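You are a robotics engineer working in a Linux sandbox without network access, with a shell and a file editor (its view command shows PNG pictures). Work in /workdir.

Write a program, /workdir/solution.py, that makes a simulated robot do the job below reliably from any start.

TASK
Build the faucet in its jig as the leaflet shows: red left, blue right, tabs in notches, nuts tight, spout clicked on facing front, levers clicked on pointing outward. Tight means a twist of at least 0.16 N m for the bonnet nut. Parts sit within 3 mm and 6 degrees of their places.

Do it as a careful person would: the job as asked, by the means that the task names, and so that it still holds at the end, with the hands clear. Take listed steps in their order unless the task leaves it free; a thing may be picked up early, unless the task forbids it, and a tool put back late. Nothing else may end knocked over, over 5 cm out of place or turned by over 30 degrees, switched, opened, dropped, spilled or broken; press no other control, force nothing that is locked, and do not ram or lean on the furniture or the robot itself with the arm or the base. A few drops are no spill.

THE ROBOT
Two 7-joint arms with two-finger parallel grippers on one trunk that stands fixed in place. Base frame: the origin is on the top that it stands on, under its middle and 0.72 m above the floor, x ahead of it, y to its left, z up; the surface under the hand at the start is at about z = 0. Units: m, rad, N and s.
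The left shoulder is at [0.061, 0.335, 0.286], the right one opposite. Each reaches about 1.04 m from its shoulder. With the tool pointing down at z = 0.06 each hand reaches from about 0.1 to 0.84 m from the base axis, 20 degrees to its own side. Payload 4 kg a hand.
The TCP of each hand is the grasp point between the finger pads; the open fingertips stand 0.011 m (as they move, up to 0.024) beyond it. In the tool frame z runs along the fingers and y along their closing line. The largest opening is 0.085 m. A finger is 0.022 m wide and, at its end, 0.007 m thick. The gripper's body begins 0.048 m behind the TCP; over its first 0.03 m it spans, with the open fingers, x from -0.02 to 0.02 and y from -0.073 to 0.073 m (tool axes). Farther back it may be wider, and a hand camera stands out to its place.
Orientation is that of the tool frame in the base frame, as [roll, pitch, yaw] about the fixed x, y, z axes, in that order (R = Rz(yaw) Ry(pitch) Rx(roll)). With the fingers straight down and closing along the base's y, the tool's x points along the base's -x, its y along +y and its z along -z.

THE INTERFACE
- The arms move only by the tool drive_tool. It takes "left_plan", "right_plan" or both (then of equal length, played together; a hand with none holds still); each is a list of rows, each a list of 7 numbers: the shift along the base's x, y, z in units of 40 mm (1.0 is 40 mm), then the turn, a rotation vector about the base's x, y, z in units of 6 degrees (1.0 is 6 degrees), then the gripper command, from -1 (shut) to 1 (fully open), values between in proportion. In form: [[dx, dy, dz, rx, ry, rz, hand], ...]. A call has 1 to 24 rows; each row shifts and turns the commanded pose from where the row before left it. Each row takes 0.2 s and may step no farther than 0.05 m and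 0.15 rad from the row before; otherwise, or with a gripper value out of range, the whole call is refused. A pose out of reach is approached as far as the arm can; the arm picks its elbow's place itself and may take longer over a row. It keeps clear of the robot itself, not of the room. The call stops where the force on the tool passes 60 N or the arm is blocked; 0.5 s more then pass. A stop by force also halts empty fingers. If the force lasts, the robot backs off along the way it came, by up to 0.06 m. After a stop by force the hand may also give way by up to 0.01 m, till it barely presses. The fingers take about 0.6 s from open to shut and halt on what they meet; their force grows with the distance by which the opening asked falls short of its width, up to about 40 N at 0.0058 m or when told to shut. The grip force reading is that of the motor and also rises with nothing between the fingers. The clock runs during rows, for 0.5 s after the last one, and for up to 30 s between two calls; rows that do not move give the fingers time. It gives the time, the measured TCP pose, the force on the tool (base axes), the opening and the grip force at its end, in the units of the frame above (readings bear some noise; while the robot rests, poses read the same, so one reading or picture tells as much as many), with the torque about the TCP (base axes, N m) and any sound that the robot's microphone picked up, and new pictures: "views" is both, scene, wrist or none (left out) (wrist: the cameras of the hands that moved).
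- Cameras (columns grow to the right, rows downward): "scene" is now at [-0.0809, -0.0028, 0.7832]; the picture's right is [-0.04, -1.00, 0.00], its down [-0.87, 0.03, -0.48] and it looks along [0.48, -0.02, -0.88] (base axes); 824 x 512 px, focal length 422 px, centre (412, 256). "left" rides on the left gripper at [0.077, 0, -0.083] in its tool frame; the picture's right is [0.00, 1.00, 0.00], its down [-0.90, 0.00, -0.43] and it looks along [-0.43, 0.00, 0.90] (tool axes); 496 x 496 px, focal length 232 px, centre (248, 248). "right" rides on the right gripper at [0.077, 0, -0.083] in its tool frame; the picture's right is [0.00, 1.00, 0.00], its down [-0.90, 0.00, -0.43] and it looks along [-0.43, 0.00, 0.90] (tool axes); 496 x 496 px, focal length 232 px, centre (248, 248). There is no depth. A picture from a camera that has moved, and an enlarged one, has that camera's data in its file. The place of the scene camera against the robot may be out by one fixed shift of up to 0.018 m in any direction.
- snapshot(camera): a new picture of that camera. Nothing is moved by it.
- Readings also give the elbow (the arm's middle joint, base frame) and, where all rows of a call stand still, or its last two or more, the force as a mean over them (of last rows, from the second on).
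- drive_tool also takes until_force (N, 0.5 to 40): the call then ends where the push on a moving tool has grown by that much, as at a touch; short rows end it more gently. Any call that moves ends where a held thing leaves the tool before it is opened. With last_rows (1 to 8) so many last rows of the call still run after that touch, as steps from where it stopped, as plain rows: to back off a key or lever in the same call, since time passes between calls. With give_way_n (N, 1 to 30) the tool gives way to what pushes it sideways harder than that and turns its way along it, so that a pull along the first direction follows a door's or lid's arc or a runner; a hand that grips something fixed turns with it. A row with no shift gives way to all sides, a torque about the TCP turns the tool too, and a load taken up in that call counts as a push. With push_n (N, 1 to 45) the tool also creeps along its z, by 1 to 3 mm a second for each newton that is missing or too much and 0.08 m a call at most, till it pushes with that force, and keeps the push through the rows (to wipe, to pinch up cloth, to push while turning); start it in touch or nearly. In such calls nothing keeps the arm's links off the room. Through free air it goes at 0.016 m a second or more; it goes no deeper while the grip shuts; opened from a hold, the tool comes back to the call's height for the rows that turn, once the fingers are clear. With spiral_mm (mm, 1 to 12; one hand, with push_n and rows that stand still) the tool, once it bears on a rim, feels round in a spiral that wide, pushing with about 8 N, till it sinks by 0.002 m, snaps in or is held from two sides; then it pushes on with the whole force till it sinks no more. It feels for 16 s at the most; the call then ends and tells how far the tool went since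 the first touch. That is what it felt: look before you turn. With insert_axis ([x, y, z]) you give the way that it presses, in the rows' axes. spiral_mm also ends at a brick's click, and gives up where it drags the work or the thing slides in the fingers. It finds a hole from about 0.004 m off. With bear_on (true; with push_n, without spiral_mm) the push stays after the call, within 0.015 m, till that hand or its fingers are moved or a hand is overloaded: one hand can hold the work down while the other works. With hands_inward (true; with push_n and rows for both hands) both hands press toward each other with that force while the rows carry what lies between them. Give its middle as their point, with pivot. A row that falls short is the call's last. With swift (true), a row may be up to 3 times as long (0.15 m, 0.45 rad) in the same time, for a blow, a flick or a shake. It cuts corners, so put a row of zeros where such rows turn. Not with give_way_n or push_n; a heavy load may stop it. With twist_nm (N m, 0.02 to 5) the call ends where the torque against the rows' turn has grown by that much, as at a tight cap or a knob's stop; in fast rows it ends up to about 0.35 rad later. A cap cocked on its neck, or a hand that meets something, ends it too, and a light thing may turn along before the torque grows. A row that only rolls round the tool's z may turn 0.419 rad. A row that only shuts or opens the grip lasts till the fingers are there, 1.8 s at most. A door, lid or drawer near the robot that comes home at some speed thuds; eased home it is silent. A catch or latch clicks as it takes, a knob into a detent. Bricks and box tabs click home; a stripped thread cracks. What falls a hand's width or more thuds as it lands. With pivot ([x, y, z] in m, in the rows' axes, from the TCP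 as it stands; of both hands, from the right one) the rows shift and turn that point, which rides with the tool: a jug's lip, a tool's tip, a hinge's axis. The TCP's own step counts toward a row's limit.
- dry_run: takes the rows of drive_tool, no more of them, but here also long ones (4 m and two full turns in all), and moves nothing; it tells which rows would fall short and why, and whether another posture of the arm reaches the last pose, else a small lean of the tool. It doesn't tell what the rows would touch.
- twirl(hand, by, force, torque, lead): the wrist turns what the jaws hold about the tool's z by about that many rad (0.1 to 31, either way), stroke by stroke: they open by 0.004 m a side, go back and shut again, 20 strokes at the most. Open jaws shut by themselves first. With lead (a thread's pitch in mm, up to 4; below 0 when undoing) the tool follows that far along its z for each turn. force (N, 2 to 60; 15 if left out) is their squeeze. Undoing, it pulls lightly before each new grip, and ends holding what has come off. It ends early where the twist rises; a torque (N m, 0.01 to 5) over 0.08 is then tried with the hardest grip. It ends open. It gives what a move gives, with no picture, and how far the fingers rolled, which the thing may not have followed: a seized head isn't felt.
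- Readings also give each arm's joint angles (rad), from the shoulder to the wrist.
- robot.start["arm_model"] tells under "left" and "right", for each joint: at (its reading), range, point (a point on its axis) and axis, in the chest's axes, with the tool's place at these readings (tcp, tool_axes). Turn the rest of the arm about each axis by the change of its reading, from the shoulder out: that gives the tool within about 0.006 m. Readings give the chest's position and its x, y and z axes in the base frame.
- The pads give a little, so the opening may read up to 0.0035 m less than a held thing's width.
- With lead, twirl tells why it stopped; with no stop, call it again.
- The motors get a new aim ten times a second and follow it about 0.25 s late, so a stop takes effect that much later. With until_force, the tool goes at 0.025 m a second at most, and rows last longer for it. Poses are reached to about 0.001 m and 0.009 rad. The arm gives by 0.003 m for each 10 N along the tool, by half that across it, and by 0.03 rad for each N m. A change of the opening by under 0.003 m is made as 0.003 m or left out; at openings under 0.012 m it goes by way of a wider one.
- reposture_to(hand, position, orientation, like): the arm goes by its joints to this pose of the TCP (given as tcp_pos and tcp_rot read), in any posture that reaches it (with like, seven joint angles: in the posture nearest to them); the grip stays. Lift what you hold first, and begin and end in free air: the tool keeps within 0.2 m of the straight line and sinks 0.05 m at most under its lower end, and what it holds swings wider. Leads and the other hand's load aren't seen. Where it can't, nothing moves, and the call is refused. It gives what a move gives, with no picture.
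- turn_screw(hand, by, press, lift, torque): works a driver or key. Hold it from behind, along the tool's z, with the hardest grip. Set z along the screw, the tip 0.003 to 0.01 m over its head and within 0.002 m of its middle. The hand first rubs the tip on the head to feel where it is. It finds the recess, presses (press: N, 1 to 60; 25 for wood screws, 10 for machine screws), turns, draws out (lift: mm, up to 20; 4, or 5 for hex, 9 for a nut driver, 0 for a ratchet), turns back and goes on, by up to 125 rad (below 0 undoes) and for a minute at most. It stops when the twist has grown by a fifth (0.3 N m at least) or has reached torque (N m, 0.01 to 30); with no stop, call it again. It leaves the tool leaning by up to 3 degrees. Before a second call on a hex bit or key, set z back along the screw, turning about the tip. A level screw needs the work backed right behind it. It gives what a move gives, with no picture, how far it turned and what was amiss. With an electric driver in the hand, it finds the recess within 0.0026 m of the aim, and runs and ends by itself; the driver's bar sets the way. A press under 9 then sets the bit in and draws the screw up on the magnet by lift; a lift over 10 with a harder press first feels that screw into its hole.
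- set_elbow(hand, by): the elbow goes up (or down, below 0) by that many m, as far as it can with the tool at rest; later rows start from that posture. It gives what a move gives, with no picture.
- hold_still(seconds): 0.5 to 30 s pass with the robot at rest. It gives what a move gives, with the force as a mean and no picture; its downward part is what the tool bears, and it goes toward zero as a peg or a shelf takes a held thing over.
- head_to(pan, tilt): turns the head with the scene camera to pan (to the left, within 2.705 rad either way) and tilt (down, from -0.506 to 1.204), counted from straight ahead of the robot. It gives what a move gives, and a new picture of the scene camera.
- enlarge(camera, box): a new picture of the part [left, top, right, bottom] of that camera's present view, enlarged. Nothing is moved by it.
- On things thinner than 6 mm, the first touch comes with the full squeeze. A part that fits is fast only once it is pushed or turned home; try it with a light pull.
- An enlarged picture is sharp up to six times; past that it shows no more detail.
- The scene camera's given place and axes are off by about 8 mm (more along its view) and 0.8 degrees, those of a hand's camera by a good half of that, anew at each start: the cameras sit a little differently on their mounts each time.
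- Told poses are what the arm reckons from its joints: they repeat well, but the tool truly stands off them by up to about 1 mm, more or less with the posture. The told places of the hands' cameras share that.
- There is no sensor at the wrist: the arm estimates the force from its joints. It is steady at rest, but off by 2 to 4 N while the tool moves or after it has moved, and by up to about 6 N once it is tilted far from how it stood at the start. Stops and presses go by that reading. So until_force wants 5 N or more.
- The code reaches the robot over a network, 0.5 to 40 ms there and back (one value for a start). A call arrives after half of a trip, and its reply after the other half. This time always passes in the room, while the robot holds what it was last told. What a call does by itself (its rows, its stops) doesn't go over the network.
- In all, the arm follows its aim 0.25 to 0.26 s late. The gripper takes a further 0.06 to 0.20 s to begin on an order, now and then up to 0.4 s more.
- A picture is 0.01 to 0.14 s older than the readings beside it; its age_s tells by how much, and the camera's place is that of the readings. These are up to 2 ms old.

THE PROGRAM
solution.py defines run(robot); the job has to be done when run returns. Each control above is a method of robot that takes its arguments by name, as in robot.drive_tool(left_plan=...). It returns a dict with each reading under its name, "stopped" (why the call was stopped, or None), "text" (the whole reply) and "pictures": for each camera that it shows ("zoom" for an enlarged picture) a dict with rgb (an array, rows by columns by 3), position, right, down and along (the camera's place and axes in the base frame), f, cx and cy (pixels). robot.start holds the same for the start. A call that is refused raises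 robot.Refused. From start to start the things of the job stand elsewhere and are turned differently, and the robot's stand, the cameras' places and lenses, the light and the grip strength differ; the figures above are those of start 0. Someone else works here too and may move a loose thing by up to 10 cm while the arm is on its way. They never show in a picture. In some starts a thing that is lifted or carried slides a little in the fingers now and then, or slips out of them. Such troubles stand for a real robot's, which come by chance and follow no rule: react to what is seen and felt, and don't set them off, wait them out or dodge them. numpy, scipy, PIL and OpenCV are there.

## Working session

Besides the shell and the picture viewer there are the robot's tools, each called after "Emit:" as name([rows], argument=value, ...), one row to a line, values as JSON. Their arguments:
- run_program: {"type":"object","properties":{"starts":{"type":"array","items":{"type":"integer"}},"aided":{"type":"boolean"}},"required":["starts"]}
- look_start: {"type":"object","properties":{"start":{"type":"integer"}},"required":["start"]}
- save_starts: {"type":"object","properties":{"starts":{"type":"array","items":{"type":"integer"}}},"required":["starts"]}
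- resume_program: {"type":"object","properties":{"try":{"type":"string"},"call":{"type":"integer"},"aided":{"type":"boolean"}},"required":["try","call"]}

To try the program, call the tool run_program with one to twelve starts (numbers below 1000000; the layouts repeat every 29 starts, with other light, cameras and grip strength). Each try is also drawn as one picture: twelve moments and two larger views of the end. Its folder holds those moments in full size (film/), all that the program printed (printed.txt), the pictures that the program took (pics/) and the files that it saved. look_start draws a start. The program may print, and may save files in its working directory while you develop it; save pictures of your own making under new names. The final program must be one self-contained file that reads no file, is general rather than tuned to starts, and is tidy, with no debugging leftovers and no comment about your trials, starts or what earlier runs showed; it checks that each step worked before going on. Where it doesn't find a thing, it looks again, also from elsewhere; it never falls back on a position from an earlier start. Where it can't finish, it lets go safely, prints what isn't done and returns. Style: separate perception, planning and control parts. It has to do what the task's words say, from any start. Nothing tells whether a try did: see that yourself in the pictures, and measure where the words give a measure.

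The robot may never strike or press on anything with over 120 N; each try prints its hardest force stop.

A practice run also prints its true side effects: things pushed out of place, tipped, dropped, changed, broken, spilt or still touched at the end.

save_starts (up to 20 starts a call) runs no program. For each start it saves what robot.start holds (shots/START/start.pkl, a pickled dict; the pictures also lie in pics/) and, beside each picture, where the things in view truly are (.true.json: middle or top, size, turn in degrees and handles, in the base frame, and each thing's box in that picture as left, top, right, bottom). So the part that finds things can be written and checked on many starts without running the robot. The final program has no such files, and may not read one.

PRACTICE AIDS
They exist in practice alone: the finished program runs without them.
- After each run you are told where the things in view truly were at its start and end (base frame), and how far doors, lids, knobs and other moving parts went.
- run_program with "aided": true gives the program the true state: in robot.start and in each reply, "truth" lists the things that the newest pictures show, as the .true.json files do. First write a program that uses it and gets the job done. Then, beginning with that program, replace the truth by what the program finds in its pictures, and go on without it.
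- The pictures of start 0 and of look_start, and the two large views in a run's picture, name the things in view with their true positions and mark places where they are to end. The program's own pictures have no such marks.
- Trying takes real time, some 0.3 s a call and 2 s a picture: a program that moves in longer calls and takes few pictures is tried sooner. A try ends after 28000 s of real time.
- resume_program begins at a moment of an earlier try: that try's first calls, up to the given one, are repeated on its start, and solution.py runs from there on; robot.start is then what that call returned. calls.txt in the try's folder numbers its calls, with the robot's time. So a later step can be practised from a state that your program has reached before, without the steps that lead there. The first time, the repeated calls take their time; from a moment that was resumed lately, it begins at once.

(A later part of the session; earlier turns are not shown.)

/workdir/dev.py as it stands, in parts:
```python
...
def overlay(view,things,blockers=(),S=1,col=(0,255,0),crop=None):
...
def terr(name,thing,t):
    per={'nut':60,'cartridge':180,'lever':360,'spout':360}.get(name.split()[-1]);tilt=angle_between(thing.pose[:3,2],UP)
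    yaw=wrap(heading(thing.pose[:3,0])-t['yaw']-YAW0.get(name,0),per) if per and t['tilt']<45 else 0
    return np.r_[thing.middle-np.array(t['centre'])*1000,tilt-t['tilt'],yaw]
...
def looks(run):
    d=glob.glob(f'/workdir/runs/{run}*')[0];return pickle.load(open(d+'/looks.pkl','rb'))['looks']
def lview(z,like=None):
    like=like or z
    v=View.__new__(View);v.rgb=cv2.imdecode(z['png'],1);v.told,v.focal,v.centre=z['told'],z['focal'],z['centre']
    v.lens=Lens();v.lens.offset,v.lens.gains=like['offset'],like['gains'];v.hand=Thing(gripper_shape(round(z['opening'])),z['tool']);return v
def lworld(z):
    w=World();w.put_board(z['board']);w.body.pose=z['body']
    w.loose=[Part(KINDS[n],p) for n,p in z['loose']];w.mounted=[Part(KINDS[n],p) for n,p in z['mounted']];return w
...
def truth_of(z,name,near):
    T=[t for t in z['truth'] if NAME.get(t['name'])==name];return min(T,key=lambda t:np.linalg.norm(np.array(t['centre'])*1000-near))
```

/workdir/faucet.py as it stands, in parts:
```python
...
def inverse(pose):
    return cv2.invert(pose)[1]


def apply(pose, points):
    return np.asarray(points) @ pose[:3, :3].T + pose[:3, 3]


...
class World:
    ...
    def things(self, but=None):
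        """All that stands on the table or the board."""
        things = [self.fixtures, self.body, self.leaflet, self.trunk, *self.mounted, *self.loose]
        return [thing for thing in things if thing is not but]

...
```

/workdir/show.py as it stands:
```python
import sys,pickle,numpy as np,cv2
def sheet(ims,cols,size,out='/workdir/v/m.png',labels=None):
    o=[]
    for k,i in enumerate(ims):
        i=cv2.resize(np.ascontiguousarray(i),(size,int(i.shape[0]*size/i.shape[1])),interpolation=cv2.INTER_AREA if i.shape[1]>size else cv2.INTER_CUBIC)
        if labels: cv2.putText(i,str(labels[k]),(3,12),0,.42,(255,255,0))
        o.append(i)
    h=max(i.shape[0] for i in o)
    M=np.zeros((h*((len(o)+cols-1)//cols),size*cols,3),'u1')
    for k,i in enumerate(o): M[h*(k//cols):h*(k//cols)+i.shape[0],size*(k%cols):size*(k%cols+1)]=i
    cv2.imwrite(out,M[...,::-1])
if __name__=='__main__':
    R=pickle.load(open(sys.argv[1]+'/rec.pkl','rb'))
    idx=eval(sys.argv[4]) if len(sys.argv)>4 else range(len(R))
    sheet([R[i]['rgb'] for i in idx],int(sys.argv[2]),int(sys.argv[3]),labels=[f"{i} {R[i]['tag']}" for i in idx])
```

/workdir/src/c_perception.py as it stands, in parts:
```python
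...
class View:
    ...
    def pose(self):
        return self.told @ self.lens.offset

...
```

```bash
cd /workdir && sed -n 1,330p src/e_control.py
```

```text
# ======================================================================================
# Control: moving an arm, and carrying the steps out.
# ======================================================================================

ATTEMPTS = 14              # moves spent on one place before it is given up
NUT_TORQUE = 0.35          # N m; comfortably over what the leaflet calls tight


class Setback(Exception):
    """Something did not go as planned; the step is looked at and tried again."""


class Impasse(Exception):
    """The job cannot go on."""


def enlarged(robot, camera, whole, local, radius):
    """An enlarged picture of the room round a point, which is given in the camera's frame."""
    size = np.array(whole.rgb.shape[1::-1])
    half = int(np.clip(whole.focal * radius / local[2], 25, size.min() / 2 - 1))
    corner = np.clip(whole.centre + whole.focal * local[:2] / local[2] - half, 0, size - 2 * half).astype(int)
    box_ = [*corner.tolist(), *(corner + 2 * half).tolist()]
    return robot.enlarge(camera=camera, box=box_)['pictures']['zoom']


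class Arm:
    """One arm with its gripper and camera."""
    EASY_JOINTS = np.radians([10, 28, -45, 82, 20, 80, -55])    # hand ahead, elbow up and a little out

    def __init__(self, robot, hand, reply):
        self.robot, self.hand = robot, hand
        self.reach, self.lens = Reach(robot.start, hand), Lens()
        self.reply, self.clicks = robot.start, 0
        self.whole_view = View(robot.start['pictures'][hand], self.lens)
        self.mount = inverse(self.pose) @ self.whole_view.pose
        self.reply = reply
        self.aim, self.command = self.state, 1.0
        self.easy_pose = to_pose([420, self.reach.side * 120, 340, 0, 0, 180])

    @property
    def pose(self):
        pose = shift(*np.multiply(self.reply[self.hand + '_tcp_pos'], 1000))
        pose[:3, :3] = Rotation.from_euler('xyz', self.reply[self.hand + '_tcp_rot']).as_matrix()
        return pose

    @property
    def joints(self):
        return np.degrees(self.reply[self.hand + '_joint angles'])

    @property
    def state(self):
        return self.reach.state(self.pose, self.joints[6])

    @property
    def is_contorted(self):
        """Whether the shoulder or the wrist has flipped over, so that joints run into their ends."""
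        _, raising, upper_roll, _, lower_roll, bending, _ = self.joints
        return (abs(upper_roll) > (100 if raising < 0 else 155)
                or abs(lower_roll) > (90 if bending < 0 else 140))

    @property
    def opening(self):
        return self.reply[self.hand + '_opening'] * 1000

    @property
    def force(self):
        return np.array(self.reply[self.hand + '_ft_force'])

    def note(self, reply):
        self.reply = reply
        self.clicks += any(line.startswith('heard') and ('snap' in line or 'click' in line)
                           for line in reply['text'].splitlines())
        return reply['stopped']

    def rows(self, states):
        poses = [to_pose(state) for state in [self.aim, *states]]
        return [np.r_[(second - first)[:3, 3] / 40, rotation_vector(second @ inverse(first)) / 6,
                      self.command].tolist() for first, second in itertools.pairwise(poses)]

    def drive(self, states, **options):
        """Pass through the states; give the reason if the arm was stopped."""
        for first in range(0, len(states), 24):
            chunk = states[first:first + 24]
            stopped = self.note(self.robot.drive_tool(**{self.hand + '_plan': self.rows(chunk)}, **options))
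            self.aim = chunk[-1]
            if stopped or 'push_n' in options or 'out of reach' in self.reply['text']:
                self.aim = to_state(self.pose, self.aim[5] if not stopped else self.state[5])
                return stopped
        return None

    def move(self, pose, step=20.0, **options):
        """Go straight to a nearby pose."""
        return self.drive(between(self.aim, to_state(pose, self.aim[5]), step, 6), **options)

    def mind_elbow(self):
        """Bring the elbow back up if it has wandered, lest it swing out into the room."""
        swivel = self.reach.swivel(self.pose, np.multiply(self.reply[self.hand + '_elbow'], 1000))
        if not -20 < swivel < 60:
            self.note(self.robot.set_elbow(hand=self.hand, by=0.1))
            self.aim = self.state

    def take_easy_posture(self):
        """Go by the joints to a high pose with room to move every way. The hand must be high already."""
        stopped = self.note(self.robot.reposture_to(
            hand=self.hand, position=(self.easy_pose[:3, 3] / 1000).tolist(), like=self.EASY_JOINTS.tolist(),
            orientation=Rotation.from_matrix(self.easy_pose[:3, :3]).as_euler('xyz').tolist()))
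        self.aim = self.state
        return stopped

    def follow(self, corners):
        """Go along a route, gently off and on at each corner."""
        for corner in corners:
            self.mind_elbow()
            states = between(self.aim, corner, 38, 7.5)
            if len(states) > 2:
                states = [(self.aim + states[0]) / 2, *states[:-1], (states[-2] + corner) / 2, corner]
            stopped = self.drive(states)
            if stopped:
                return stopped
        for _ in range(4):
            if np.linalg.norm(self.pose[:3, 3] - self.aim[:3]) < 2:
                break
            before = self.pose[:3, 3]
            self.drive([self.aim])
            if np.linalg.norm(self.pose[:3, 3] - before) < 0.5:
                self.aim = self.state
        return None

    def park(self):
        """Lift the hand and take it out to its own side."""
        height = max(self.aim[2], 400)
        self.follow([np.r_[self.aim[:2], height, self.aim[3:]],
                     np.array([350, self.reach.side * 400, height, 0, 0, self.aim[5]])])

    def settle(self, pose, point, tolerance):
        """Bring the tool to a pose so that a point of its frame is where it should be."""
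        for gain in (1.0, 0.7, 0.6, 0.5):
            miss = apply(pose, point) - apply(self.pose, point)
            twist = rotation_vector(pose @ inverse(self.pose))
            twist *= np.linalg.norm(twist) > 0.7
            if np.linalg.norm(miss * [1, 1, 0.6]) < tolerance and not twist.any():
                break
            pivot = apply(self.pose, point)
            change = shift(*(pivot + gain * miss)) @ turn(*gain * twist) @ shift(*-pivot)
            stopped = self.move(change @ to_pose(self.aim))
            if stopped:
                return stopped
        return None

    def advance(self, vector, force, step=5.0):
        """Shift the tool till the push on it has grown by a force; give the reason if it was stopped."""
        return self.move(shift(*vector) @ to_pose(self.aim), step, until_force=force)

    def feel_for_hole(self):
        """Push down lightly and go round in a spiral till the held part sinks."""
        return self.drive([self.aim] * 6, push_n=8, insert_axis=[0, 0, -1], spiral_mm=3)

    def bear_down(self, force, depth):
        """Push down ever harder, till the tool has sunk that far, something clicks, or it stays put.

        The arm gives sideways under the load, and each step makes up for that to keep the push straight.
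        """
        start, idle, clicks, stalls = self.pose[:3, 3], self.force, self.clicks, 0
        for _ in range(30):
            before, push = self.pose[:3, 3], self.force - idle
            if stalls > 2 or self.clicks > clicks or start[2] - before[2] >= depth:
                break
            sideways = 0.7 * (start - before)[:2] + 0.05 * push[:2]
            if self.move(shift(*sideways, -np.clip(0.35 * (force - push[2]), -2, 4)) @ to_pose(self.aim)):
                break
            stalls += push[2] > force - 5 and before[2] - self.pose[2, 3] < 0.2
        self.move(self.pose)

    def grip(self, opening):
        self.command = float(np.clip(opening / 42.5 - 1, -1, 1))
        return self.drive([self.aim])

    def can_follow(self, poses):
        """Ask the robot whether the arm gets through these poses."""
        states = [self.aim, *[self.reach.state(pose) for pose in poses]]
        states = [state for pair in itertools.pairwise(states) for state in between(*pair, 250, 60)]
        try:
            reply = self.robot.dry_run(**{self.hand + '_plan': self.rows(states[:24])})
        except self.robot.Refused:
            return True
        return 'fall short' not in reply['text']

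    def twirl(self, **options):
        stopped = self.note(self.robot.twirl(hand=self.hand, **options))
        self.aim, self.command = self.state, float(np.clip(self.opening / 42.5 - 1, -1, 1))
        return stopped

    def look(self, point, radius):
        """An enlarged picture of the room round a point."""
        local = apply(inverse(self.pose @ self.mount @ self.lens.offset), point)
        picture = enlarged(self.robot, self.hand, self.whole_view, local, radius)
        return View(picture, self.lens, Thing(gripper_shape(round(self.opening)), self.pose))


class Builder:
    """Carries out the leaflet's steps with one arm, while the other stays out of the way."""

    def __init__(self, robot):
        self.robot, self.world = robot, World()
        self.places = leaflet_places(make_kinds())
        self.filled = {}                 # the part on each place that is done
        self.arm = self.head_view = None
        self.held = self.in_hand = None  # the part between the fingers, and its pose in the tool frame
        self.width = 0.0                 # its width there
        self.failed_grips = []           # tool poses in which a part could not be taken

    # ---- moving ----------------------------------------------------------------------

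    def check_hold(self, stopped):
        if self.held and ('left the tool' in (stopped or '') or self.arm.opening < self.width - 5):
            self.world.loose.remove(self.held)
            self.held = None
            raise Setback('the part slipped out of the fingers')

    def check(self, stopped, what):
        self.check_hold(stopped)
        if stopped:
            raise Setback(f'{what}: {stopped}')

    def go(self, state):
        """Go to a state if there is a free way; tell whether there was."""
        arm = self.arm
        route = plan_route(self.world, arm.reach, arm.aim, state, arm.opening, self.held, self.in_hand)
        if route is not None:
            self.check(arm.follow(route), 'the hand was stopped on its way')
        return route is not None

    def untangle(self):
        """Give a contorted arm its easy posture back, high over the table."""
        arm = self.arm
        if arm.is_contorted and self.go(np.r_[arm.easy_pose[:3, 3], arm.aim[3:]]):
            if np.linalg.norm((arm.pose - arm.easy_pose)[:3, 3] * [0.4, 0.4, 1]) < 50:
                self.check(arm.take_easy_posture(), 'the arm was stopped')

    def travel(self, pose):
        self.untangle()
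        if not self.go(self.arm.reach.state(pose)):
            raise Setback('there is no free way for the hand')
        miss = inverse(pose) @ self.arm.pose
        if np.linalg.norm(miss[:3, 3]) > 15 or np.linalg.norm(rotation_vector(miss)) > 10:
            raise Setback('the arm does not get there')

    def withdraw(self, opening):
        """Let go, and draw the fingers back the way they point."""
        if self.held:
            self.held.pose, self.held = self.arm.pose @ self.in_hand, None
        self.arm.grip(opening)
        self.arm.move(to_pose(self.arm.aim) @ shift(z=-BACK_OFF), 12)

    # ---- looking ---------------------------------------------------------------------

    def find_kit(self):
        """Find the board with the head's camera, and choose the arm that is in front of the faucet."""
        reply, arms = self.robot.start, []
        for hand in ('left', 'right'):
            arms.append(Arm(self.robot, hand, reply))
            arms[-1].park()
            reply = arms[-1].reply
        for pan, tilt in ((0, 1.05), (0.3, 0.95), (-0.3, 0.95), (0, 1.2)):
            self.head_view = View(self.robot.head_to(pan=pan, tilt=tilt)['pictures']['scene'], Lens())
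            self.world.put_board(shift(420))
            if find_board(self.world, [self.head_view], 200, around(60), 4) > 0.3:
                self.arm = arms[0] if self.world.body.pose[1, 1] < 0 else arms[1]
                return self.check(self.arm.take_easy_posture(), 'the arm was stopped')
        raise Impasse('the board is not in sight')

    def views_from(self, stops):
        """Pictures from those of the stops (tool pose, aim, radius) to which there is a way."""
        arm, views = self.arm, []
        for tool, point, radius in stops:
            self.untangle()
            if self.go(arm.reach.state(tool)):
                if arm.opening < 80:
                    arm.grip(85)
                views.append(arm.look(point, radius))
        return views

    def wide_views(self, round_):
        return self.views_from(plan_sweep(self.world, self.arm.reach, self.arm.pose, round_))

    def close_views(self, thing, radius):
        tools = plan_views(self.world, self.arm.reach, self.arm.mount, thing, self.arm.pose, radius)
        return self.views_from([(tool, thing.middle, radius) for tool in tools])

    def learn_kit(self):
        """Measure the board and the body with the hand's camera, and the cameras' own errors."""
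        world, seeming = self.world, self.world.board.pose
        for round_ in range(3):
            wide = self.wide_views(round_)
            balance_colours(world, wide)
            find_board(world, wide, 45, [-3, 0, 3], 1.5)
            close = self.views_from(plan_calibration(world))
            if calibrate(world, close, wide) > 0.5:
                align_lens(world, self.head_view, seeming)
                world.loose = spot_parts(world, wide, self.missing())
                return
        raise Impasse('the faucet body could not be measured')

    def missing(self):
        """The kinds of the parts that are still needed and whose whereabouts are not known."""
        wanted = [place.kind for place in self.places if place not in self.filled]
        for part in self.world.loose:
            wanted.remove(part.kind)
        return wanted

    def survey(self, place):
        """Look for the missing parts, from elsewhere too, till they are found or one for a place is."""
        world = self.world
        for round_ in range(6):
            views = self.wide_views(round_)
            world.loose = [part for part in world.loose if still_there(world, views, part)]
            for fallen in (False, True):
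                world.loose += spot_parts(world, views, self.missing(), fallen)
            if round_ == 0 and place.kind in self.missing():
                self.look_on(place)
            if not self.missing() or round_ >= 2 and any(part.kind is place.kind for part in world.loose):
                return
            if round_ == 2:
                world.phantoms = []
        raise Impasse(f'no loose {place.kind.name} is to be seen')

    def look_on(self, place):
        """See whether a missing part has come to lie on its place."""
```

```bash
cd /workdir && sed -n 330,660p src/e_control.py; cat dev.py; cat tail.py; cat lg.sh build.sh
```

```text
        """See whether a missing part has come to lie on its place."""
        part = Part(place.kind, place.poses(self.world)[0])
        if self.examine(part, place, place.entry, 1.3 * LEAST_QUALITY):
            self.world.loose.append(part)

    def inspect(self, part):
        """Measure a loose part from close by; tell whether it is there."""
        kind, world = part.kind, self.world
        views = self.close_views(part, kind.shape.radius + 22)
        best = 1.1 * LEAST_QUALITY, None
        for attitudes_, radius in ((kind.rests, 9), (kind.rests + kind.tumbles, 20)):
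            poses = [placed(pose, part.middle - pose[:3, :3] @ kind.shape.middle) for pose in attitudes_]
            seen = locate(world, kind, views, [part.pose, *poses], radius, np.arange(-12, 13, 2.4),
                          world.things(but=part))
            best = seen if seen[0] > best[0] else best
            if best[0] > 0.55:
                break
        if best[1]:
            part.pose = best[1].pose
        return best[1] is not None

    def examine(self, part, place, highest, least=LEAST_QUALITY):
        """Measure the body, and a part at its place or up to some height over it; tell if it is there."""
        world, scene = self.world, joined(part, self.world.body)
        views = self.close_views(scene, scene.shape.radius + 4)
        refit_body(world, views, but=part)
        home = place.nearest(world, part.pose)
        spins = (-14, -7, 0, 7, 14) if place.period else around(5, 60) if place.finish == 'screw' else (0,)
        levels = [[shift(z=z) @ home @ turn(z=spin) for spin in spins] for z in np.arange(0, highest, 7.5)]
        heights, others = np.arange(-1.5, 6.1, 1.5), world.things(but=part)
        share, seen = max((locate(world, part.kind, views, poses, 3, heights, others) for poses in levels),
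                          key=lambda found: found[0])
        if share > least:
            part.pose = seen.pose
        return share > least

    def look_in_hand(self):
        """Measure how the held part sits between the fingers; look again if it has moved much.

        The hand's camera sees a long part end on, so the head's camera helps with it.
        """
        arm, part, head = self.arm, self.held, self.head_view
        for widening in (16, 28, 20):
            part.pose = before = arm.pose @ self.in_hand
            aim = apply(before, part.shape.middle * [0, 0, 0.8])
            views = [arm.look(aim, min(part.shape.radius, 55) + widening)]
            if part.shape.high[2] > (100 if widening == 16 else 70) and head.covers(part.middle, 30):
                local = apply(inverse(head.pose), part.middle)
                picture = enlarged(self.robot, 'scene', head, local, part.shape.radius + 40)
                views.append(View(picture, head.lens, views[0].hand))
            share = fit_in_hand(part, views, self.width)
            if share > 0.6 * LEAST_QUALITY:
                self.in_hand = inverse(arm.pose) @ part.pose
            if share > LEAST_QUALITY and np.linalg.norm((part.pose - before)[:3, 3]) < 6:
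                return

    # ---- handling --------------------------------------------------------------------

    def is_possible(self, part, transfer):
        """Whether the arm gets through a transfer, with a grip that has not failed before."""
        first, last = part.pose @ transfer.grasp.pose, transfer.goal @ transfer.grasp.pose
        for tool in self.failed_grips:
            change = inverse(tool) @ first
            if np.linalg.norm(change[:3, 3]) < 6 and np.linalg.norm(rotation_vector(change)) < 12:
                return False
        return self.arm.can_follow([first @ shift(z=-BACK_OFF), first, shift(z=60) @ first,
                                    shift(z=60) @ last, last, last @ shift(z=-BACK_OFF)])

    def take(self, part, transfer):
        """Grip a part, after a last look from just above. For a flat one the fingers feel for the floor."""
        arm, grasp, before, others = self.arm, transfer.grasp, part.pose, self.world.things(but=part)
        self.failed_grips.append(part.pose @ grasp.pose)
        part.misses += 1
        arm.grip(transfer.opening)
        self.travel(part.pose @ grasp.pose @ shift(z=-BACK_OFF))
        view = arm.look(part.middle, min(part.shape.radius, 60) + 14)
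        fit(part, [view], [1, 1, 0.3, 0.5, 0.5, 1.5], others, start=1.5)
        moved = np.linalg.norm((part.pose - before)[:3, 3])
        if moved > 3.5 or quality(part, [view], others) < 0.4 * LEAST_QUALITY:
            part.pose = before
            raise Setback('the part is no longer where it was')
        tool, tips = part.pose @ grasp.pose, [0, 0, fingertip(grasp.width)]
        self.check(arm.settle(tool @ shift(z=-BACK_OFF), tips, 1.0), 'the hand was stopped above the part')
        flat = np.max(part.points[:, 2] - self.world.floor(part.middle)) < 7
        stopped = arm.advance((BACK_OFF + 4 * flat) * tool[:3, 2], 9)
        if stopped and np.linalg.norm(arm.pose[:3, 3] - tool[:3, 3]) > 2.5 + 2 * flat:
            arm.move(tool @ shift(z=-BACK_OFF), 12)
            raise Setback('the fingers met something on their way to the part')
        if flat:
            arm.move(arm.pose @ shift(z=fingertip(arm.opening) - fingertip(grasp.width)))
        else:
            arm.settle(tool, tips, 0.8)
        arm.grip(0)
        if not grasp.width - 4 < arm.opening < grasp.width + 2:
            self.withdraw(transfer.opening)
            raise Setback('the fingers did not close on the part')
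        self.failed_grips.pop()
        self.held, self.width, part.misses = part, grasp.width, 0
        self.in_hand = shift(*(inverse(arm.pose) @ tool)[:3, 3] * [1, 0, 1]) @ inverse(grasp.pose)

    def lift(self, height):
        start = to_pose(self.arm.aim)
        for rise, step in ((min(height, 12), 4), (height, 12)):
            self.check(self.arm.move(shift(z=rise) @ start, step), 'the part could not be lifted')

    def hold_at(self, pose):
        """Bring the held part to a pose."""
        stopped = self.arm.settle(pose @ inverse(self.in_hand), self.in_hand[:3, 3], 0.55)
        self.check(stopped, 'the part was stopped')

    def set_down(self, goal, release):
        """Put the held part down in a free spot."""
        part = self.held
        self.travel(shift(z=25) @ goal @ inverse(self.in_hand))
        self.look_in_hand()
        self.hold_at(shift(z=8) @ goal)
        self.check_hold(self.arm.advance([0, 0, -9.5], 5, step=2))
        self.withdraw(release)
        part.staged = True

    def height_over(self, place):
        return place.error(self.world, self.arm.pose @ self.in_hand)[1]

    def push_on(self, place):
        """Lower the held part on to its place till it meets resistance."""
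        self.check_hold(self.arm.advance([0, 0, -self.height_over(place) - 2], 6, step=4))

    def insert(self, place, goal):
        """Put the held part on its place, feeling for the way if it lands on a rim."""
        for _ in range(2):
            self.travel(shift(z=place.entry + 12) @ goal @ inverse(self.in_hand))
            self.look_in_hand()
            if lean(self.arm.pose @ self.in_hand) < 10:
                break
        for attempt in range(4):
            self.hold_at(shift(z=place.entry + 4) @ place.nearest(self.world, self.arm.pose @ self.in_hand))
            self.push_on(place)
            if self.height_over(place) > place.engaged:
                self.look_in_hand()
            if self.height_over(place) > place.engaged and attempt > 0:
                self.arm.feel_for_hole()
                self.push_on(place)
            if self.height_over(place) <= place.engaged:
                return
            self.lift(place.entry + 5 - self.height_over(place))
        raise Setback('the part does not go on to its place')

    def screw_tight(self):
        """Turn the held nut till the twist rises; tell whether it did."""
        for _ in range(4):
            stopped = self.arm.twirl(by=31, force=15, torque=NUT_TORQUE, lead=1.5)
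            if stopped:
                return 'rose to the torque' in stopped
        return False

    def drive_home(self, place, release):
        """Push or screw the held part home, and let go of it.

        Under a hard push a part slides between the pads, till the fingertips or the palm bear on it.
        """
        arm, part = self.arm, self.held
        if place.finish == 'screw':
            part.fast = self.screw_tight()
            self.in_hand = inverse(arm.pose) @ place.nearest(self.world, part.pose)
        elif place.push and angle_between(arm.pose[:3, 2], -UP) < 15:
            arm.bear_down(place.push, self.height_over(place) + (12 if place.finish == 'click' else 2))
        self.withdraw(release)

    def press(self, part, place):
        """Turn a part right under the shut fingertips, and press it on till it clicks."""
        arm = self.arm
        tool = plan_touch(self.world, arm.reach, part)
        arm.grip(0)
        self.travel(shift(z=15) @ tool)
        arm.settle(shift(z=6) @ tool, [0, 0, fingertip(0)], 0.8)
        arm.advance([0, 0, -10], 6, step=3)
        turned, touching = place.error(self.world, part.pose)[3], shift(z=-2) @ to_pose(arm.aim)
        if abs(turned) > 1.5:
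            arm.move(touching)
            arm.move(touching @ turn(z=turned))
        arm.bear_down(50, place.engaged + 3)
        arm.move(shift(z=25) @ tool, 10)

    def rework(self, part, place):
        """Take hold of a part that is on its place, turn it right and drive it home.

        A nut that has gone tight short of home sits askew, and is undone first.
        """
        goal = place.nearest(self.world, part.pose)
        transfer = plan_transfer(self.world, self.arm.reach, part, grasps(part, 0), lambda grasp: [(0, goal)],
                                 functools.partial(self.is_possible, part))
        if transfer is None:
            self.failed_grips = []
            raise Setback('the fingers cannot get at the part')
        self.take(part, transfer)
        if place.finish == 'screw' and part.fast:
            part.fast = False
            self.arm.twirl(by=-8, force=30, lead=-1.5)
            return self.withdraw(transfer.release)
        self.hold_at(shift(z=max(self.height_over(place), 0) + 0.5) @ goal)
        self.push_on(place)
        self.drive_home(place, transfer.release)

    def make_room(self, part):
        """Move the loose part that is nearest to another one out of its way."""
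        world = self.world
        gaps = {other: other.distance(part.points, 70.0).min() for other in world.loose
                if other is not part and other.kind.steadiness and not other.staged}
        other = min(gaps, key=gaps.get, default=None)
        if other and gaps[other] < 70 and self.inspect(other):
            transfer = plan_standing(world, self.arm.reach, other, functools.partial(self.is_possible, other))
            other.staged = True
            if transfer:
                self.take(other, transfer)
                self.lift(LIFT)
                self.set_down(transfer.goal, transfer.release)

    # ---- the steps -------------------------------------------------------------------

    def fetch(self, place):
        """Move a loose part one move nearer to a place; give the part if it is on that place now."""
        world = self.world
        if place.kind in self.missing():
            self.survey(place)
        home = apply(world.body.pose, place.home[:3, 3])
        part = min((part for part in world.loose if part.kind is place.kind),
                   key=lambda part: np.linalg.norm(part.middle - home) / (1 + 3 * part.staged))
        if part.misses > 2 or not self.inspect(part):
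            world.loose.remove(part)
            world.phantoms.append(part)
            raise Setback('the part is not where it was expected')
        if place.holds(world, part.pose):
            return part
        allowed = functools.partial(self.is_possible, part)
        transfer, mounts = plan_step(world, self.arm.reach, part, place, allowed)
        if transfer is None:
            self.failed_grips = []
            self.make_room(part)
            raise Setback('the fingers cannot get at the part')
        self.take(part, transfer)
        part.fast = False
        self.lift(LIFT)
        if not mounts:
            self.set_down(transfer.goal, transfer.release)
            return None
        self.insert(place, transfer.goal)
        self.drive_home(place, transfer.release)
        return part

    def fill(self, place):
        """Get a part home at a place, and see that it is."""
        world, part = self.world, None
        for _ in range(ATTEMPTS):
            clicks = self.arm.clicks
            try:
                if part is None:
                    part = self.fetch(place)
                elif place.finish == 'click' and not place.push and abs(place.error(world, part.pose)[3]) < 4:
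                    self.press(part, place)
                else:
                    self.rework(part, place)
                if part is None:
                    continue
                part.fast |= place.finish == 'click' and self.arm.clicks > clicks
                if not self.examine(part, place, place.engaged):
                    raise Setback('the part is not to be seen at its place')
                if not place.holds(world, part.pose):
                    part = None
                elif place.is_met(world, part.pose) and (part.fast or place.finish in ('', 'press')):
                    world.loose.remove(part)
                    world.mounted.append(part)
                    part.pose, self.filled[place] = place.nearest(world, part.pose), part
                    return
            except (Setback, self.robot.Refused, ValueError, cv2.error) as setback:
                print(f'{place.name}: {setback}')
                self.make_safe()
                part = None
        raise Impasse(f'the {place.name} could not be fitted')

    def make_safe(self):
        """Put down what the hand holds, and get the hand into free air."""
        arm, world, part = self.arm, self.world, self.held
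        if part:
            part.pose = arm.pose @ self.in_hand
            goal = world.resting(part.shape, placed(part.pose, 0), free_spots(world, arm.reach, part)[0])
            try:
                self.lift(LIFT)
                self.set_down(goal, self.width + 12)
            except Setback:
                if self.held:
                    arm.advance([0, 0, -arm.pose[2, 3]], 6)
                    self.withdraw(self.width + 8)
        elif min(Obstacles(world, world.things()).hand_room(arm.pose, arm.opening)) < Obstacles.AMPLE:
            arm.move(to_pose(arm.aim) @ shift(z=-BACK_OFF), 12)

    def review(self, place):
        """See that a part is still right after the later steps; if it is not, fit it again."""
        world, part = self.world, self.filled[place]
        for _ in range(2):
            if self.examine(part, place, place.engaged) and place.is_met(world, part.pose):
                return
        world.mounted.remove(part)
        world.loose.append(self.filled.pop(place))
        self.fill(place)

    def build(self):
        self.find_kit()
        self.learn_kit()
        if self.missing():
            self.survey(self.places[0])
        for place in self.places:
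            self.fill(place)
        for place in self.places[-4:-1]:
            self.review(place)

    def finish(self):
        """Take the hand clear, and tell what is not done."""
        if self.arm:
            self.make_safe()
            self.arm.park()
        left = [place.name for place in self.places if place not in self.filled]
        print('Not fitted: ' + ', '.join(left) if left else 'The faucet is built.')


def run(robot):
    builder = Builder(robot)
    try:
        builder.build()
    except Exception as trouble:
        print(f'Giving up: {trouble}')
    builder.finish()
import sys,pickle,time;sys.path.insert(0,'/workdir')
from faucet import *
from show import sheet
np.set_printoptions(precision=2,suppress=True,linewidth=170)
def load(run): return pickle.load(open(f'/workdir/runs/{run}/rec.pkl','rb'))
def mkview(z,lens):
    hand=None
    if 'tp' in z:
        T=np.eye(4);T[:3,:3]=z['tR'];T[:3,3]=z['tp']*1000;hand=Thing(gripper_shape(round(z.get('opening',.085)*1000)),T)
    return View(z,lens,hand)
def overlay(view,things,blockers=(),S=1,col=(0,255,0),crop=None):
    im=cv2.resize(view.rgb,None,fx=S,fy=S,interpolation=cv2.INTER_CUBIC)
    for t in things:
        o=Outline(t,view,[b for b in blockers if b is not t],count=int(500*S))
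        for u in view.project(apply(t.pose,o.points)):
            cv2.circle(im,tuple(np.round(((u+.5)*S-.5)*16).astype(int)),8,col,-1,cv2.LINE_AA,4)
    if crop is not None:
        u=(view.project(crop[0])*S).astype(int);h=int(crop[1]/view.pixel_size(crop[0])*S)
        im=np.pad(im,((h,h),(h,h),(0,0)))[max(u[1],0):u[1]+2*h,max(u[0],0):u[0]+2*h]
    return im
KINDS=make_kinds()
NAME={'red valve cartridge':'red cartridge','blue valve cartridge':'blue cartridge','packing ring':'ring','bonnet nut':'nut','handle bell':'bell','spout collar':'collar','lift rod':'rod','gooseneck spout':'spout','red dot lever':'red lever','blue dot lever':'blue lever'}
YAW0={'red cartridge':90,'blue cartridge':90,'spout':-90,'red lever':180}
def terr(name,thing,t):
    per={'nut':60,'cartridge':180,'lever':360,'spout':360}.get(name.split()[-1]);tilt=angle_between(thing.pose[:3,2],UP)
    yaw=wrap(heading(thing.pose[:3,0])-t['yaw']-YAW0.get(name,0),per) if per and t['tilt']<45 else 0
    return np.r_[thing.middle-np.array(t['centre'])*1000,tilt-t['tilt'],yaw]
def tpose(name,t):
    P=turn(z=t['yaw']+YAW0.get(name,0));return placed(P,np.array(t['centre'])*1000-apply(P,KINDS[name].shape.middle))
def gains(views,board):
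    c=[]
    for v in views:
        P=apply(board.pose,np.array(list(itertools.product(range(-300,301,20),range(-120,121,20),[12.]))));P=P[v.covers(P)]
        c.append(sample(v.rgb,v.project(P)[None])[0])
    c=np.concatenate(c).astype(float);m=np.median(c/c.mean(1,keepdims=True),0);return (1/m).astype('f4'),np.median(c,0)
import glob
def looks(run):
    d=glob.glob(f'/workdir/runs/{run}*')[0];return pickle.load(open(d+'/looks.pkl','rb'))['looks']
def lview(z,like=None):
    like=like or z
    v=View.__new__(View);v.rgb=cv2.imdecode(z['png'],1);v.told,v.focal,v.centre=z['told'],z['focal'],z['centre']
    v.lens=Lens();v.lens.offset,v.lens.gains=like['offset'],like['gains'];v.hand=Thing(gripper_shape(round(z['opening'])),z['tool']);return v
def lworld(z):
    w=World();w.put_board(z['board']);w.body.pose=z['body']
    w.loose=[Part(KINDS[n],p) for n,p in z['loose']];w.mounted=[Part(KINDS[n],p) for n,p in z['mounted']];return w
def held(z): return Part(KINDS[z['held'][0]],z['tool']@z['held'][1])
def lreach(z,s=1): return Reach(pickle.load(open(f'/workdir/shots/{s%29}/start.pkl','rb')),z['hand'])
def truth_of(z,name,near):
    T=[t for t in z['truth'] if NAME.get(t['name'])==name];return min(T,key=lambda t:np.linalg.norm(np.array(t['centre'])*1000-near))


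# ---- dev tail ----
import pickle, time, sys, os, traceback
np.set_printoptions(precision=1, suppress=True, linewidth=200)
_D = dict(depth=0, calls=0, looks=[], truth=None, b=None, t0=time.time(), wait=0.0, f=None, marks=[])
_NAME = {'red cartridge':'red valve cartridge','blue cartridge':'blue valve cartridge','ring':'packing ring','nut':'bonnet nut','bell':'handle bell','collar':'spout collar','rod':'lift rod','spout':'gooseneck spout','red lever':'red dot lever','blue lever':'blue dot lever'}
_YAW0 = {'red cartridge':90,'blue cartridge':90,'spout':-90,'red lever':180}
def _log(*a):
    if _D['f'] is None: _D['f'] = open('log.txt', 'w')
    _D['f'].write('%4d ' % _D['calls'] + ' ' * _D['depth'] + ' '.join(str(round(x, 2)) if isinstance(x, (float, np.floating)) else str(x) for x in a) + '\n'); _D['f'].flush()
def _pp(p): return np.r_[p[:3, 3], lean(p), heading(p[:3, 0])]
def _terr(part, pose=None):
    T = [t for t in _D['truth'] or [] if t['name'] == _NAME[part.kind.name]]
    if not T: return ''
    p = Thing(part.shape, part.pose if pose is None else pose); n = part.kind.name
    t = min(T, key=lambda t: np.linalg.norm(np.array(t['centre']) * 1000 - p.middle))
    per = {'nut':60,'cartridge':180,'lever':360,'spout':360}.get(n.split()[-1])
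    yaw = wrap(heading(p.pose[:3, 0]) - t['yaw'] - _YAW0.get(n, 0), per) if per and t['tilt'] < 45 else 0
    return 'ERR' + str(np.r_[p.middle - np.array(t['centre']) * 1000, lean(p.pose) - t['tilt'], yaw])
class _Proxy:
    def __init__(s, r): s._r = r; s.start = r.start; s.Refused = r.Refused; _D['truth'] = r.start.get('truth')
    def __getattr__(s, n):
        f = getattr(s._r, n)
        def call(**k):
            t = time.time(); _D['calls'] += 1
            try: r = f(**k)
            except Exception as e: _log('REFUSED', n, e); raise
            _D['wait'] += time.time() - t
            if r.get('pictures') and 'truth' in r: _D['truth'] = r['truth']
            if n == 'dry_run': _log('dry_run', r['text'][:300].replace('\n', ' | '))
            elif n != 'enlarge':
                if n == 'drive_tool' and sys._getframe(2).f_code.co_name == 'grip' and sys._getframe(3).f_code.co_name == 'take': _log('grip', r[_D['b'].arm.hand + '_opening'] * 1000)
                h = k.get('hand') or ('left' if 'left_plan' in k else 'right')
                b = _D['b']
                if b and b.arm and h == b.arm.hand:
                    el = np.array(r[h + '_elbow']) * 1000; P = shift(*np.array(r[h + '_tcp_pos']) * 1000); P[:3, :3] = Rotation.from_euler('xyz', r[h + '_tcp_rot']).as_matrix(); sw = b.arm.reach.swivel(P, el)
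                    if n == 'set_elbow': _log('ELBOW set from', _D.get('sw'), 'to', sw, el, 'moved', (P - b.arm.pose)[:3, 3])
                    _D['sw'] = sw
                    _D.setdefault('q', []).append((_D['calls'], n, P, np.degrees(r[h + '_joint angles']), sw, el))
                    if el[0] < _D.get('elx', -60) - 15: _D['elx'] = el[0]; _log('ELBOW back', el, sw, P[:3, 3])
                ex = [l for l in r['text'].splitlines() if l.startswith('heard') or 'reach' in l or 'felt' in l or 'note' in l]
                if n != 'set_elbow' and (r.get('stopped') or ex or len(k) > 1):
                    _log('.', n, {a: b for a, b in k.items() if 'plan' not in a and a not in ('hand', 'insert_axis')}, 't', r['time_s'], np.array(r[h + '_tcp_pos']) * 1000, 'F', np.array(r[h + '_ft_force']), 'w', r[h + '_opening'] * 1000, str(r.get('stopped'))[:70], [e[:150] for e in ex] or '')
            return r
        return call
def _wrap(owner, name, before=None, after=None):
    f = getattr(owner, name) if owner else globals()[name]
    def g(*a, **k):
        if before: _log(name, *before(*a, **k))
        _D['depth'] += bool(before); t = time.process_time()
        try: r = f(*a, **k)
        except Setback as e:
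            if not getattr(e, 'seen', 0): e.seen = 1; _log('SETBACK', name, e)
            raise
        except Exception as e:
            if not getattr(e, 'seen', 0): e.seen = 1; _log('CRASH', traceback.format_exc()[-1500:])
            raise
        finally: _D['depth'] -= bool(before)
        if after:
            x = after(r, *a, **k)
            if x is not None: _log('<' + name, *x, '(%.1fs)' % (time.process_time() - t) if time.process_time() - t > 1 else '')
        return r
    setattr(owner, name, g) if owner else globals().__setitem__(name, g)
def _snap(b):
    w = b.world
    return dict(board=w.board.pose.copy(), body=w.body.pose.copy(), loose=[(p.kind.name, p.pose.copy()) for p in w.loose], mounted=[(p.kind.name, p.pose.copy()) for p in w.mounted],
                held=b.held and (b.held.kind.name, b.in_hand.copy()), offset=b.arm.lens.offset.copy(), gains=b.arm.lens.gains.copy(), hand=b.arm.hand, filled=[p.name for p in b.filled], calls=_D['calls'])
def _look(v, arm, *a, **k):
    tag = [f.name for f in traceback.extract_stack() if f.name not in ('g', '_look')][-4:]
    _D['looks'].append(dict(png=cv2.imencode('.png', v.rgb, [16, 1])[1], told=v.told, focal=v.focal, centre=v.centre, tool=arm.pose, opening=arm.opening, tag=tag, truth=_D['truth'], **_snap(_D['b'])))
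    return [len(_D['looks']) - 1, arm.state]
_wrap(Arm, 'look', after=_look)
_init = Builder.__init__
def _binit(s, r): _init(s, r); _D['b'] = s
Builder.__init__ = _binit
def _mark(b, place): _D['marks'].append(_snap(b)); return [place.name, '=' * 20, 't', b.arm.reply['time_s'], 'cpu', time.process_time(), 'wait', _D['wait']]
_wrap(Builder, 'fill', before=_mark)
for _n in ('survey', 'inspect', 'examine', 'take', 'set_down', 'insert', 'drive_home', 'press', 'rework', 'make_safe', 'learn_kit', 'review', 'make_room', 'look_on', 'build', 'finish'):
    if hasattr(Builder, _n): _wrap(Builder, _n, before=lambda *a, **k: [])
_wrap(Builder, 'take', after=lambda r, b, p, t: ['opening', b.arm.opening, 'of', t.grasp.width])
_wrap(Builder, 'examine', after=lambda r, b, p, pl, *a: [r, "off place", np.array(pl.error(b.world, p.pose)), 'fast', p.fast, _terr(p)])
_wrap(Builder, 'push_on', after=lambda r, b, pl, *a: ['at', np.array(pl.error(b.world, b.arm.pose @ b.in_hand))])
_wrap(Builder, 'hold_at', after=lambda r, b, pose: ['miss', (b.arm.pose @ b.in_hand - pose)[:3, 3], rotation_vector(b.arm.pose @ b.in_hand @ inverse(pose))])
_wrap(None, "locate", after=lambda r, w, kind, views, *a, **k: [kind.name, r[0], *([_pp(r[1].pose), _terr(r[1])] if r[1] else [])])
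_wrap(None, 'find_board', after=lambda r, w, *a: [r, _pp(w.board.pose)])
_wrap(None, 'calibrate', after=lambda r, w, c, *a: [r, _pp(w.body.pose), _pp(w.board.pose), c[0].lens.offset[:3, 3], rotation_vector(c[0].lens.offset)])
_wrap(None, 'align_lens', after=lambda r, w, v, *a: [v.lens.offset[:3, 3], rotation_vector(v.lens.offset)])
_wrap(None, 'refit_body', after=lambda r, w, *a, **k: [r, _pp(w.body.pose)])
_wrap(None, 'spot_parts', before=lambda *a, **k: [], after=lambda r, *a, **k: [[p.kind.name for p in r]])
_wrap(None, 'quality', after=lambda r, p, *a, **k: [r, _pp(p.pose), _terr(p) if isinstance(p, Part) else ''] if sys._getframe(2).f_code.co_name != 'fit_in_hand' else None)
def _fih(r, p, v, *a):
    c = inverse(v[0].hand.pose) @ p.pose @ inverse(_D['b'].in_hand); o = _D['b'].in_hand[:3, 3]
    _D.setdefault('head', []).extend((len(_D['looks']) - 1, cv2.imencode('.png', h.rgb)[1], h.told, h.focal, h.centre, h.lens.offset) for h in v[1:])
    return [len(v), r, 'change', apply(c, o) - o, rotation_vector(c), _terr(p)]
_wrap(None, 'fit_in_hand', after=_fih)
def _ps(r, w, reach, p, *a):
    t = r[0]
    return ['mounts', r[1], 'cost', t.cost, 'w', t.grasp.width, 'lean', lean(t.goal), 'open', t.opening, t.release, reach.state(p.pose @ t.grasp.pose), reach.state(t.goal @ t.grasp.pose)] if t else ['NONE']
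_wrap(Arm, 'take_easy_posture', before=lambda a: [a.joints.round(), a.state], after=lambda r, a: [r, a.joints.round(), a.state])
_wrap(None, 'plan_step', after=_ps)
_wrap(None, 'plan_route', after=lambda r, *a: None if r is not None else ['NONE', a[2], a[3]])
_mv = Arm.move
def _move(arm, pose, *a, **k):
    if sys._getframe(1).f_code.co_name == 'bear_down':
        r = _mv(arm, pose, *a, **k); _log('bear aim', arm.aim[:3], 'at', arm.pose[:3, 3], 'F', arm.force, r or ''); return r
    if sys._getframe(1).f_code.co_name != 'settle': return _mv(arm, pose, *a, **k)
    p0, a0 = arm.pose, to_pose(arm.aim); r = _mv(arm, pose, *a, **k); p1 = arm.pose
    _log('settle asked', (pose - a0)[:3, 3].round(1), rotation_vector(pose @ inverse(a0)), 'got', (p1 - p0)[:3, 3], rotation_vector(p1 @ inverse(p0)), 'lag', (p1 - pose)[:3, 3], rotation_vector(p1 @ inverse(pose)))
    return r
Arm.move = _move
_ch = Builder.check_hold
def _check_hold(b, stopped):
    try: _ch(b, stopped)
    except Setback: _log('SLIP at', b.arm.state, 'in', [f.name for f in traceback.extract_stack() if f.name != 'g'][-5:-1]); raise
Builder.check_hold = _check_hold
_run = run
def run(robot):
    try:
        if os.path.exists('/workdir/hook.py'): exec(open('/workdir/hook.py').read(), globals())
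        _run(_Proxy(robot))
    except Exception: _log(traceback.format_exc()); print(traceback.format_exc()[-600:])
    finally:
        import resource; _log('RSS', resource.getrusage(0).ru_maxrss // 1024)
        _log('END cpu', time.process_time(), 'wait', _D['wait'], 'real', time.time() - _D['t0'])
        pickle.dump(dict(looks=_D['looks'], marks=_D['marks'], q=_D.get('q'), head=_D.get('head')), open('looks.pkl', 'wb'))
#!/bin/bash
# lg.sh run from-pattern [lines] : compact log
f=$(ls -d /workdir/runs/$1*|head -1)/log.txt
grep -v "settle a\|dry_run every\|refit_body${LOOKS:+XX}" $f | { [ -n "$LOOKS" ] && cat || grep -v "<look"; } | sed 's/stopped in row [0-9]* ([a-z]* hand): //; s/the force on the tool changed by.*/TOUCH/; s/drive_tool //; s/  */ /g; s/\[ /[/g' | cut -c1-170 | sed -n "/$2/,\$p" | head -${3:-60}
#!/bin/sh
# ./build.sh: faucet.py and a dev solution.py; ./build.sh final: the clean solution.py
cd /workdir; cat src/[a-z]_*.py > faucet.py
if [ "$1" = final ]; then cp faucet.py solution.py; else cat faucet.py tail.py > solution.py; fi
```

```bash
cd /workdir && export OPENBLAS_NUM_THREADS=1 PYTHONPATH=$PYTHONPATH:/workdir && LOOKS=1 ./lg.sh "030*start29" "fill spout" 50; cat > t/s1.py <<'E'
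from dev import *
ims=[]
for run,ks in (('030_start29',(82,83)),('030_start40',(74,75)),('030_start18',(110,111))):
    L=looks(run)
    for k in ks:
        z=L[k];v=lview(z);w=lworld(z)
        sp=[p for p in w.loose if p.kind.name=='spout'][0]
        print(run,k,z['tag'],v.eye,apply(inverse(w.board.pose),v.eye),sp.pose[:3,3],terr('spout',sp,truth_of(z,'spout',sp.middle)))
        ims.append(overlay(v,[sp],w.things()))
sheet(ims,3,500)
E
python t/s1.py
```

```text
 432 fill spout ==================== t 796.5 cpu 83.43 wait 1161.48
 432 inspect
 435 <look 82 [288.4 58.7 221.4 -0. 0.4 -120. ] 
 437 <look 83 [433. 10.2 222. 0.2 0.6 -120. ] 
 437 <locate spout 0.21 [341.5 34.7 15. 0. 15. ] ERR[-0.2 -11.7 1.7 0. 15. ] 
 437 <locate spout 0.0 (1.2s)
 437 make_safe
 437 survey
 440 <look 84 [609.5 -46.6 310.2 0.2 -0.2 -270.2] 
 442 <look 85 [519.1 -46.3 310.4 0.2 -0.3 -270.1] 
 444 <look 86 [424.4 -46.6 309.4 0.2 -0.3 -270.1] 
 446 <look 87 [333.9 -46.9 310. 0.2 -0.3 -270.1] 
 448 <look 88 [239.1 -46.2 310.2 0.2 -0.3 -270.1] 
 451 <look 89 [154.7 -49.5 304.8 0.1 -0.2 -270.1] 
 451 <locate blue lever 0.6 [604.9 -77.4 8.9 0. 90.2] ERR[-0.2 -0.1 -2.3 0. 0.2] 
 451 <locate red lever 0.67 [695.6 -49.5 10. 20.5 -177.2] ERR[1.6 1.4 -5.8 2.5 -1.2] 
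 451 spot_parts
 451 <locate spout 0.56 [339.6 57.2 12.5 0. 0. ] ERR[-0.5 -0.8 -0.8 0. 0. ] 
 451 <locate spout 0.24 [339.3 57.4 1.8 0. 23.1] ERR[-4.4 17. -11.5 0. 23.1] 
 451 <locate spout 0.33 [338.2 53.5 -3.2 0. 23.6] ERR[-5.7 13.5 -16.5 0. 23.6] 
 451 <locate spout 0.0 
 451 <locate spout 0.24 [339.3 57.4 1.8 0. 23.1] ERR[-4.4 17. -11.5 0. 23.1] 
 451 <locate spout 0.33 [338.2 53.5 -3.2 0. 23.6] ERR[-5.7 13.5 -16.5 0. 23.6] 
 451 <locate spout 0.0 
 451 <spot_parts [] (3.3s)
 451 spot_parts
 451 <locate spout 0.56 [339.6 57.2 12.5 0. 0. ] ERR[-0.5 -0.8 -0.8 0. 0. ] 
 451 <locate spout 0.24 [339.3 57.4 1.8 0. 23.1] ERR[-4.4 17. -11.5 0. 23.1] (1.4s)
 451 <locate spout 0.33 [338.2 53.5 -3.2 0. 23.6] ERR[-5.7 13.5 -16.5 0. 23.6] (1.4s)
 451 <locate spout 0.0 
 451 <locate spout 0.49 [344.6 47.1 6.3 7. 2.2] ERR[-0.2 -2.1 -4.8 7. 2.2] (1.6s)
 451 <locate spout 0.24 [339.3 57.4 1.8 0. 23.1] ERR[-4.4 17. -11.5 0. 23.1] (1.4s)
 451 <locate spout 0.33 [338.2 53.5 -3.2 0. 23.6] ERR[-5.7 13.5 -16.5 0. 23.6] (1.3s)
 451 <locate spout 0.0 
 451 <locate spout 0.49 [344.6 47.1 6.3 7. 2.2] ERR[-0.2 -2.1 -4.8 7. 2.2] (1.5s)
 451 <spot_parts [] (10.3s)
 451 look_on
 451 examine
 454 <look 90 [379.3 -2. 297.5 0.3 0. -210.1] 
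 456 <look 91 [282.8 -146.2 297.6 0.4 0. -210.2] 
 456 <refit_body 0.57 [378.7 -62.1 0.1 0.2 0.8] 
 456 <locate spout 0.11 [381.4 -59.6 84. 3.3 -91. ] ERR[-5.5 -158.6 73. 3.3 -91. ] 
 456 <locate spout 0.1 [381.2 -60.1 88.8 3.3 -89.6] ERR[-4.6 -159.1 77.8 3.3 -89.6] 
 456 <locate spout 0.08 [383.3 -56.9 102.5 2. -89.4] ERR[-3.5 -158.9 89.7 2. -89.4] 
 456 <examine False off place [0.3 0. 0. -0.1] fast False ERR[-5.7 -164.7 72.9 0.2 -89.4] (3.5s)
 459 <look 92 [174.1 -157.2 310. -0. -0.5 -270. ] 
 461 <look 93 [265.1 -156.6 310.2 0.1 -0.3 -269.9] 
 463 <look 94 [359.6 -156.5 309.7 0. -0.3 -269.9] 
 465 <look 95 [449.9 -156.6 309.9 0. -0.3 -269.9] 
 467 <look 96 [544.1 -156.8 309.6 0. -0.3 -269.9] 
030_start29 82 ['fetch', 'inspect', 'close_views', 'views_from'] [330.72 129.32 305.84] [-48.88 121.85 305.86] [339.91  57.81  11.88] [-0.23 -0.14 -1.42  0.01  0.05]
030_start29 83 ['fetch', 'inspect', 'close_views', 'views_from'] [475.43  80.72 306.34] [ 95.87  73.37 306.41] [339.91  57.81  11.88] [-0.23 -0.14 -1.42  0.01  0.05]
030_start40 74 ['fetch', 'inspect', 'close_views', 'views_from'] [ 359.88 -124.8   302.58] [ 59.34 117.29 302.5 ] [458.96 -57.65  11.76] [-0.88  0.23 -1.54  0.01  0.16]
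030_start40 75 ['fetch', 'inspect', 'close_views', 'views_from'] [504.57 -76.4  303.37] [-85.37  68.92 303.35] [458.96 -57.65  11.76] [-0.88  0.23 -1.54  0.01  0.16]
030_start18 110 ['fetch', 'inspect', 'close_views', 'views_from'] [ 350.59 -121.23  300.11] [ 68.12 114.2  300.05] [459.14 -57.9   11.96] [-0.72  0.04 -1.34  0.01  0.07]
030_start18 111 ['fetch', 'inspect', 'close_views', 'views_from'] [495.67 -72.04 300.72] [-76.9   64.85 300.76] [459.14 -57.9   11.96] [-0.72  0.04 -1.34  0.01  0.07]
```

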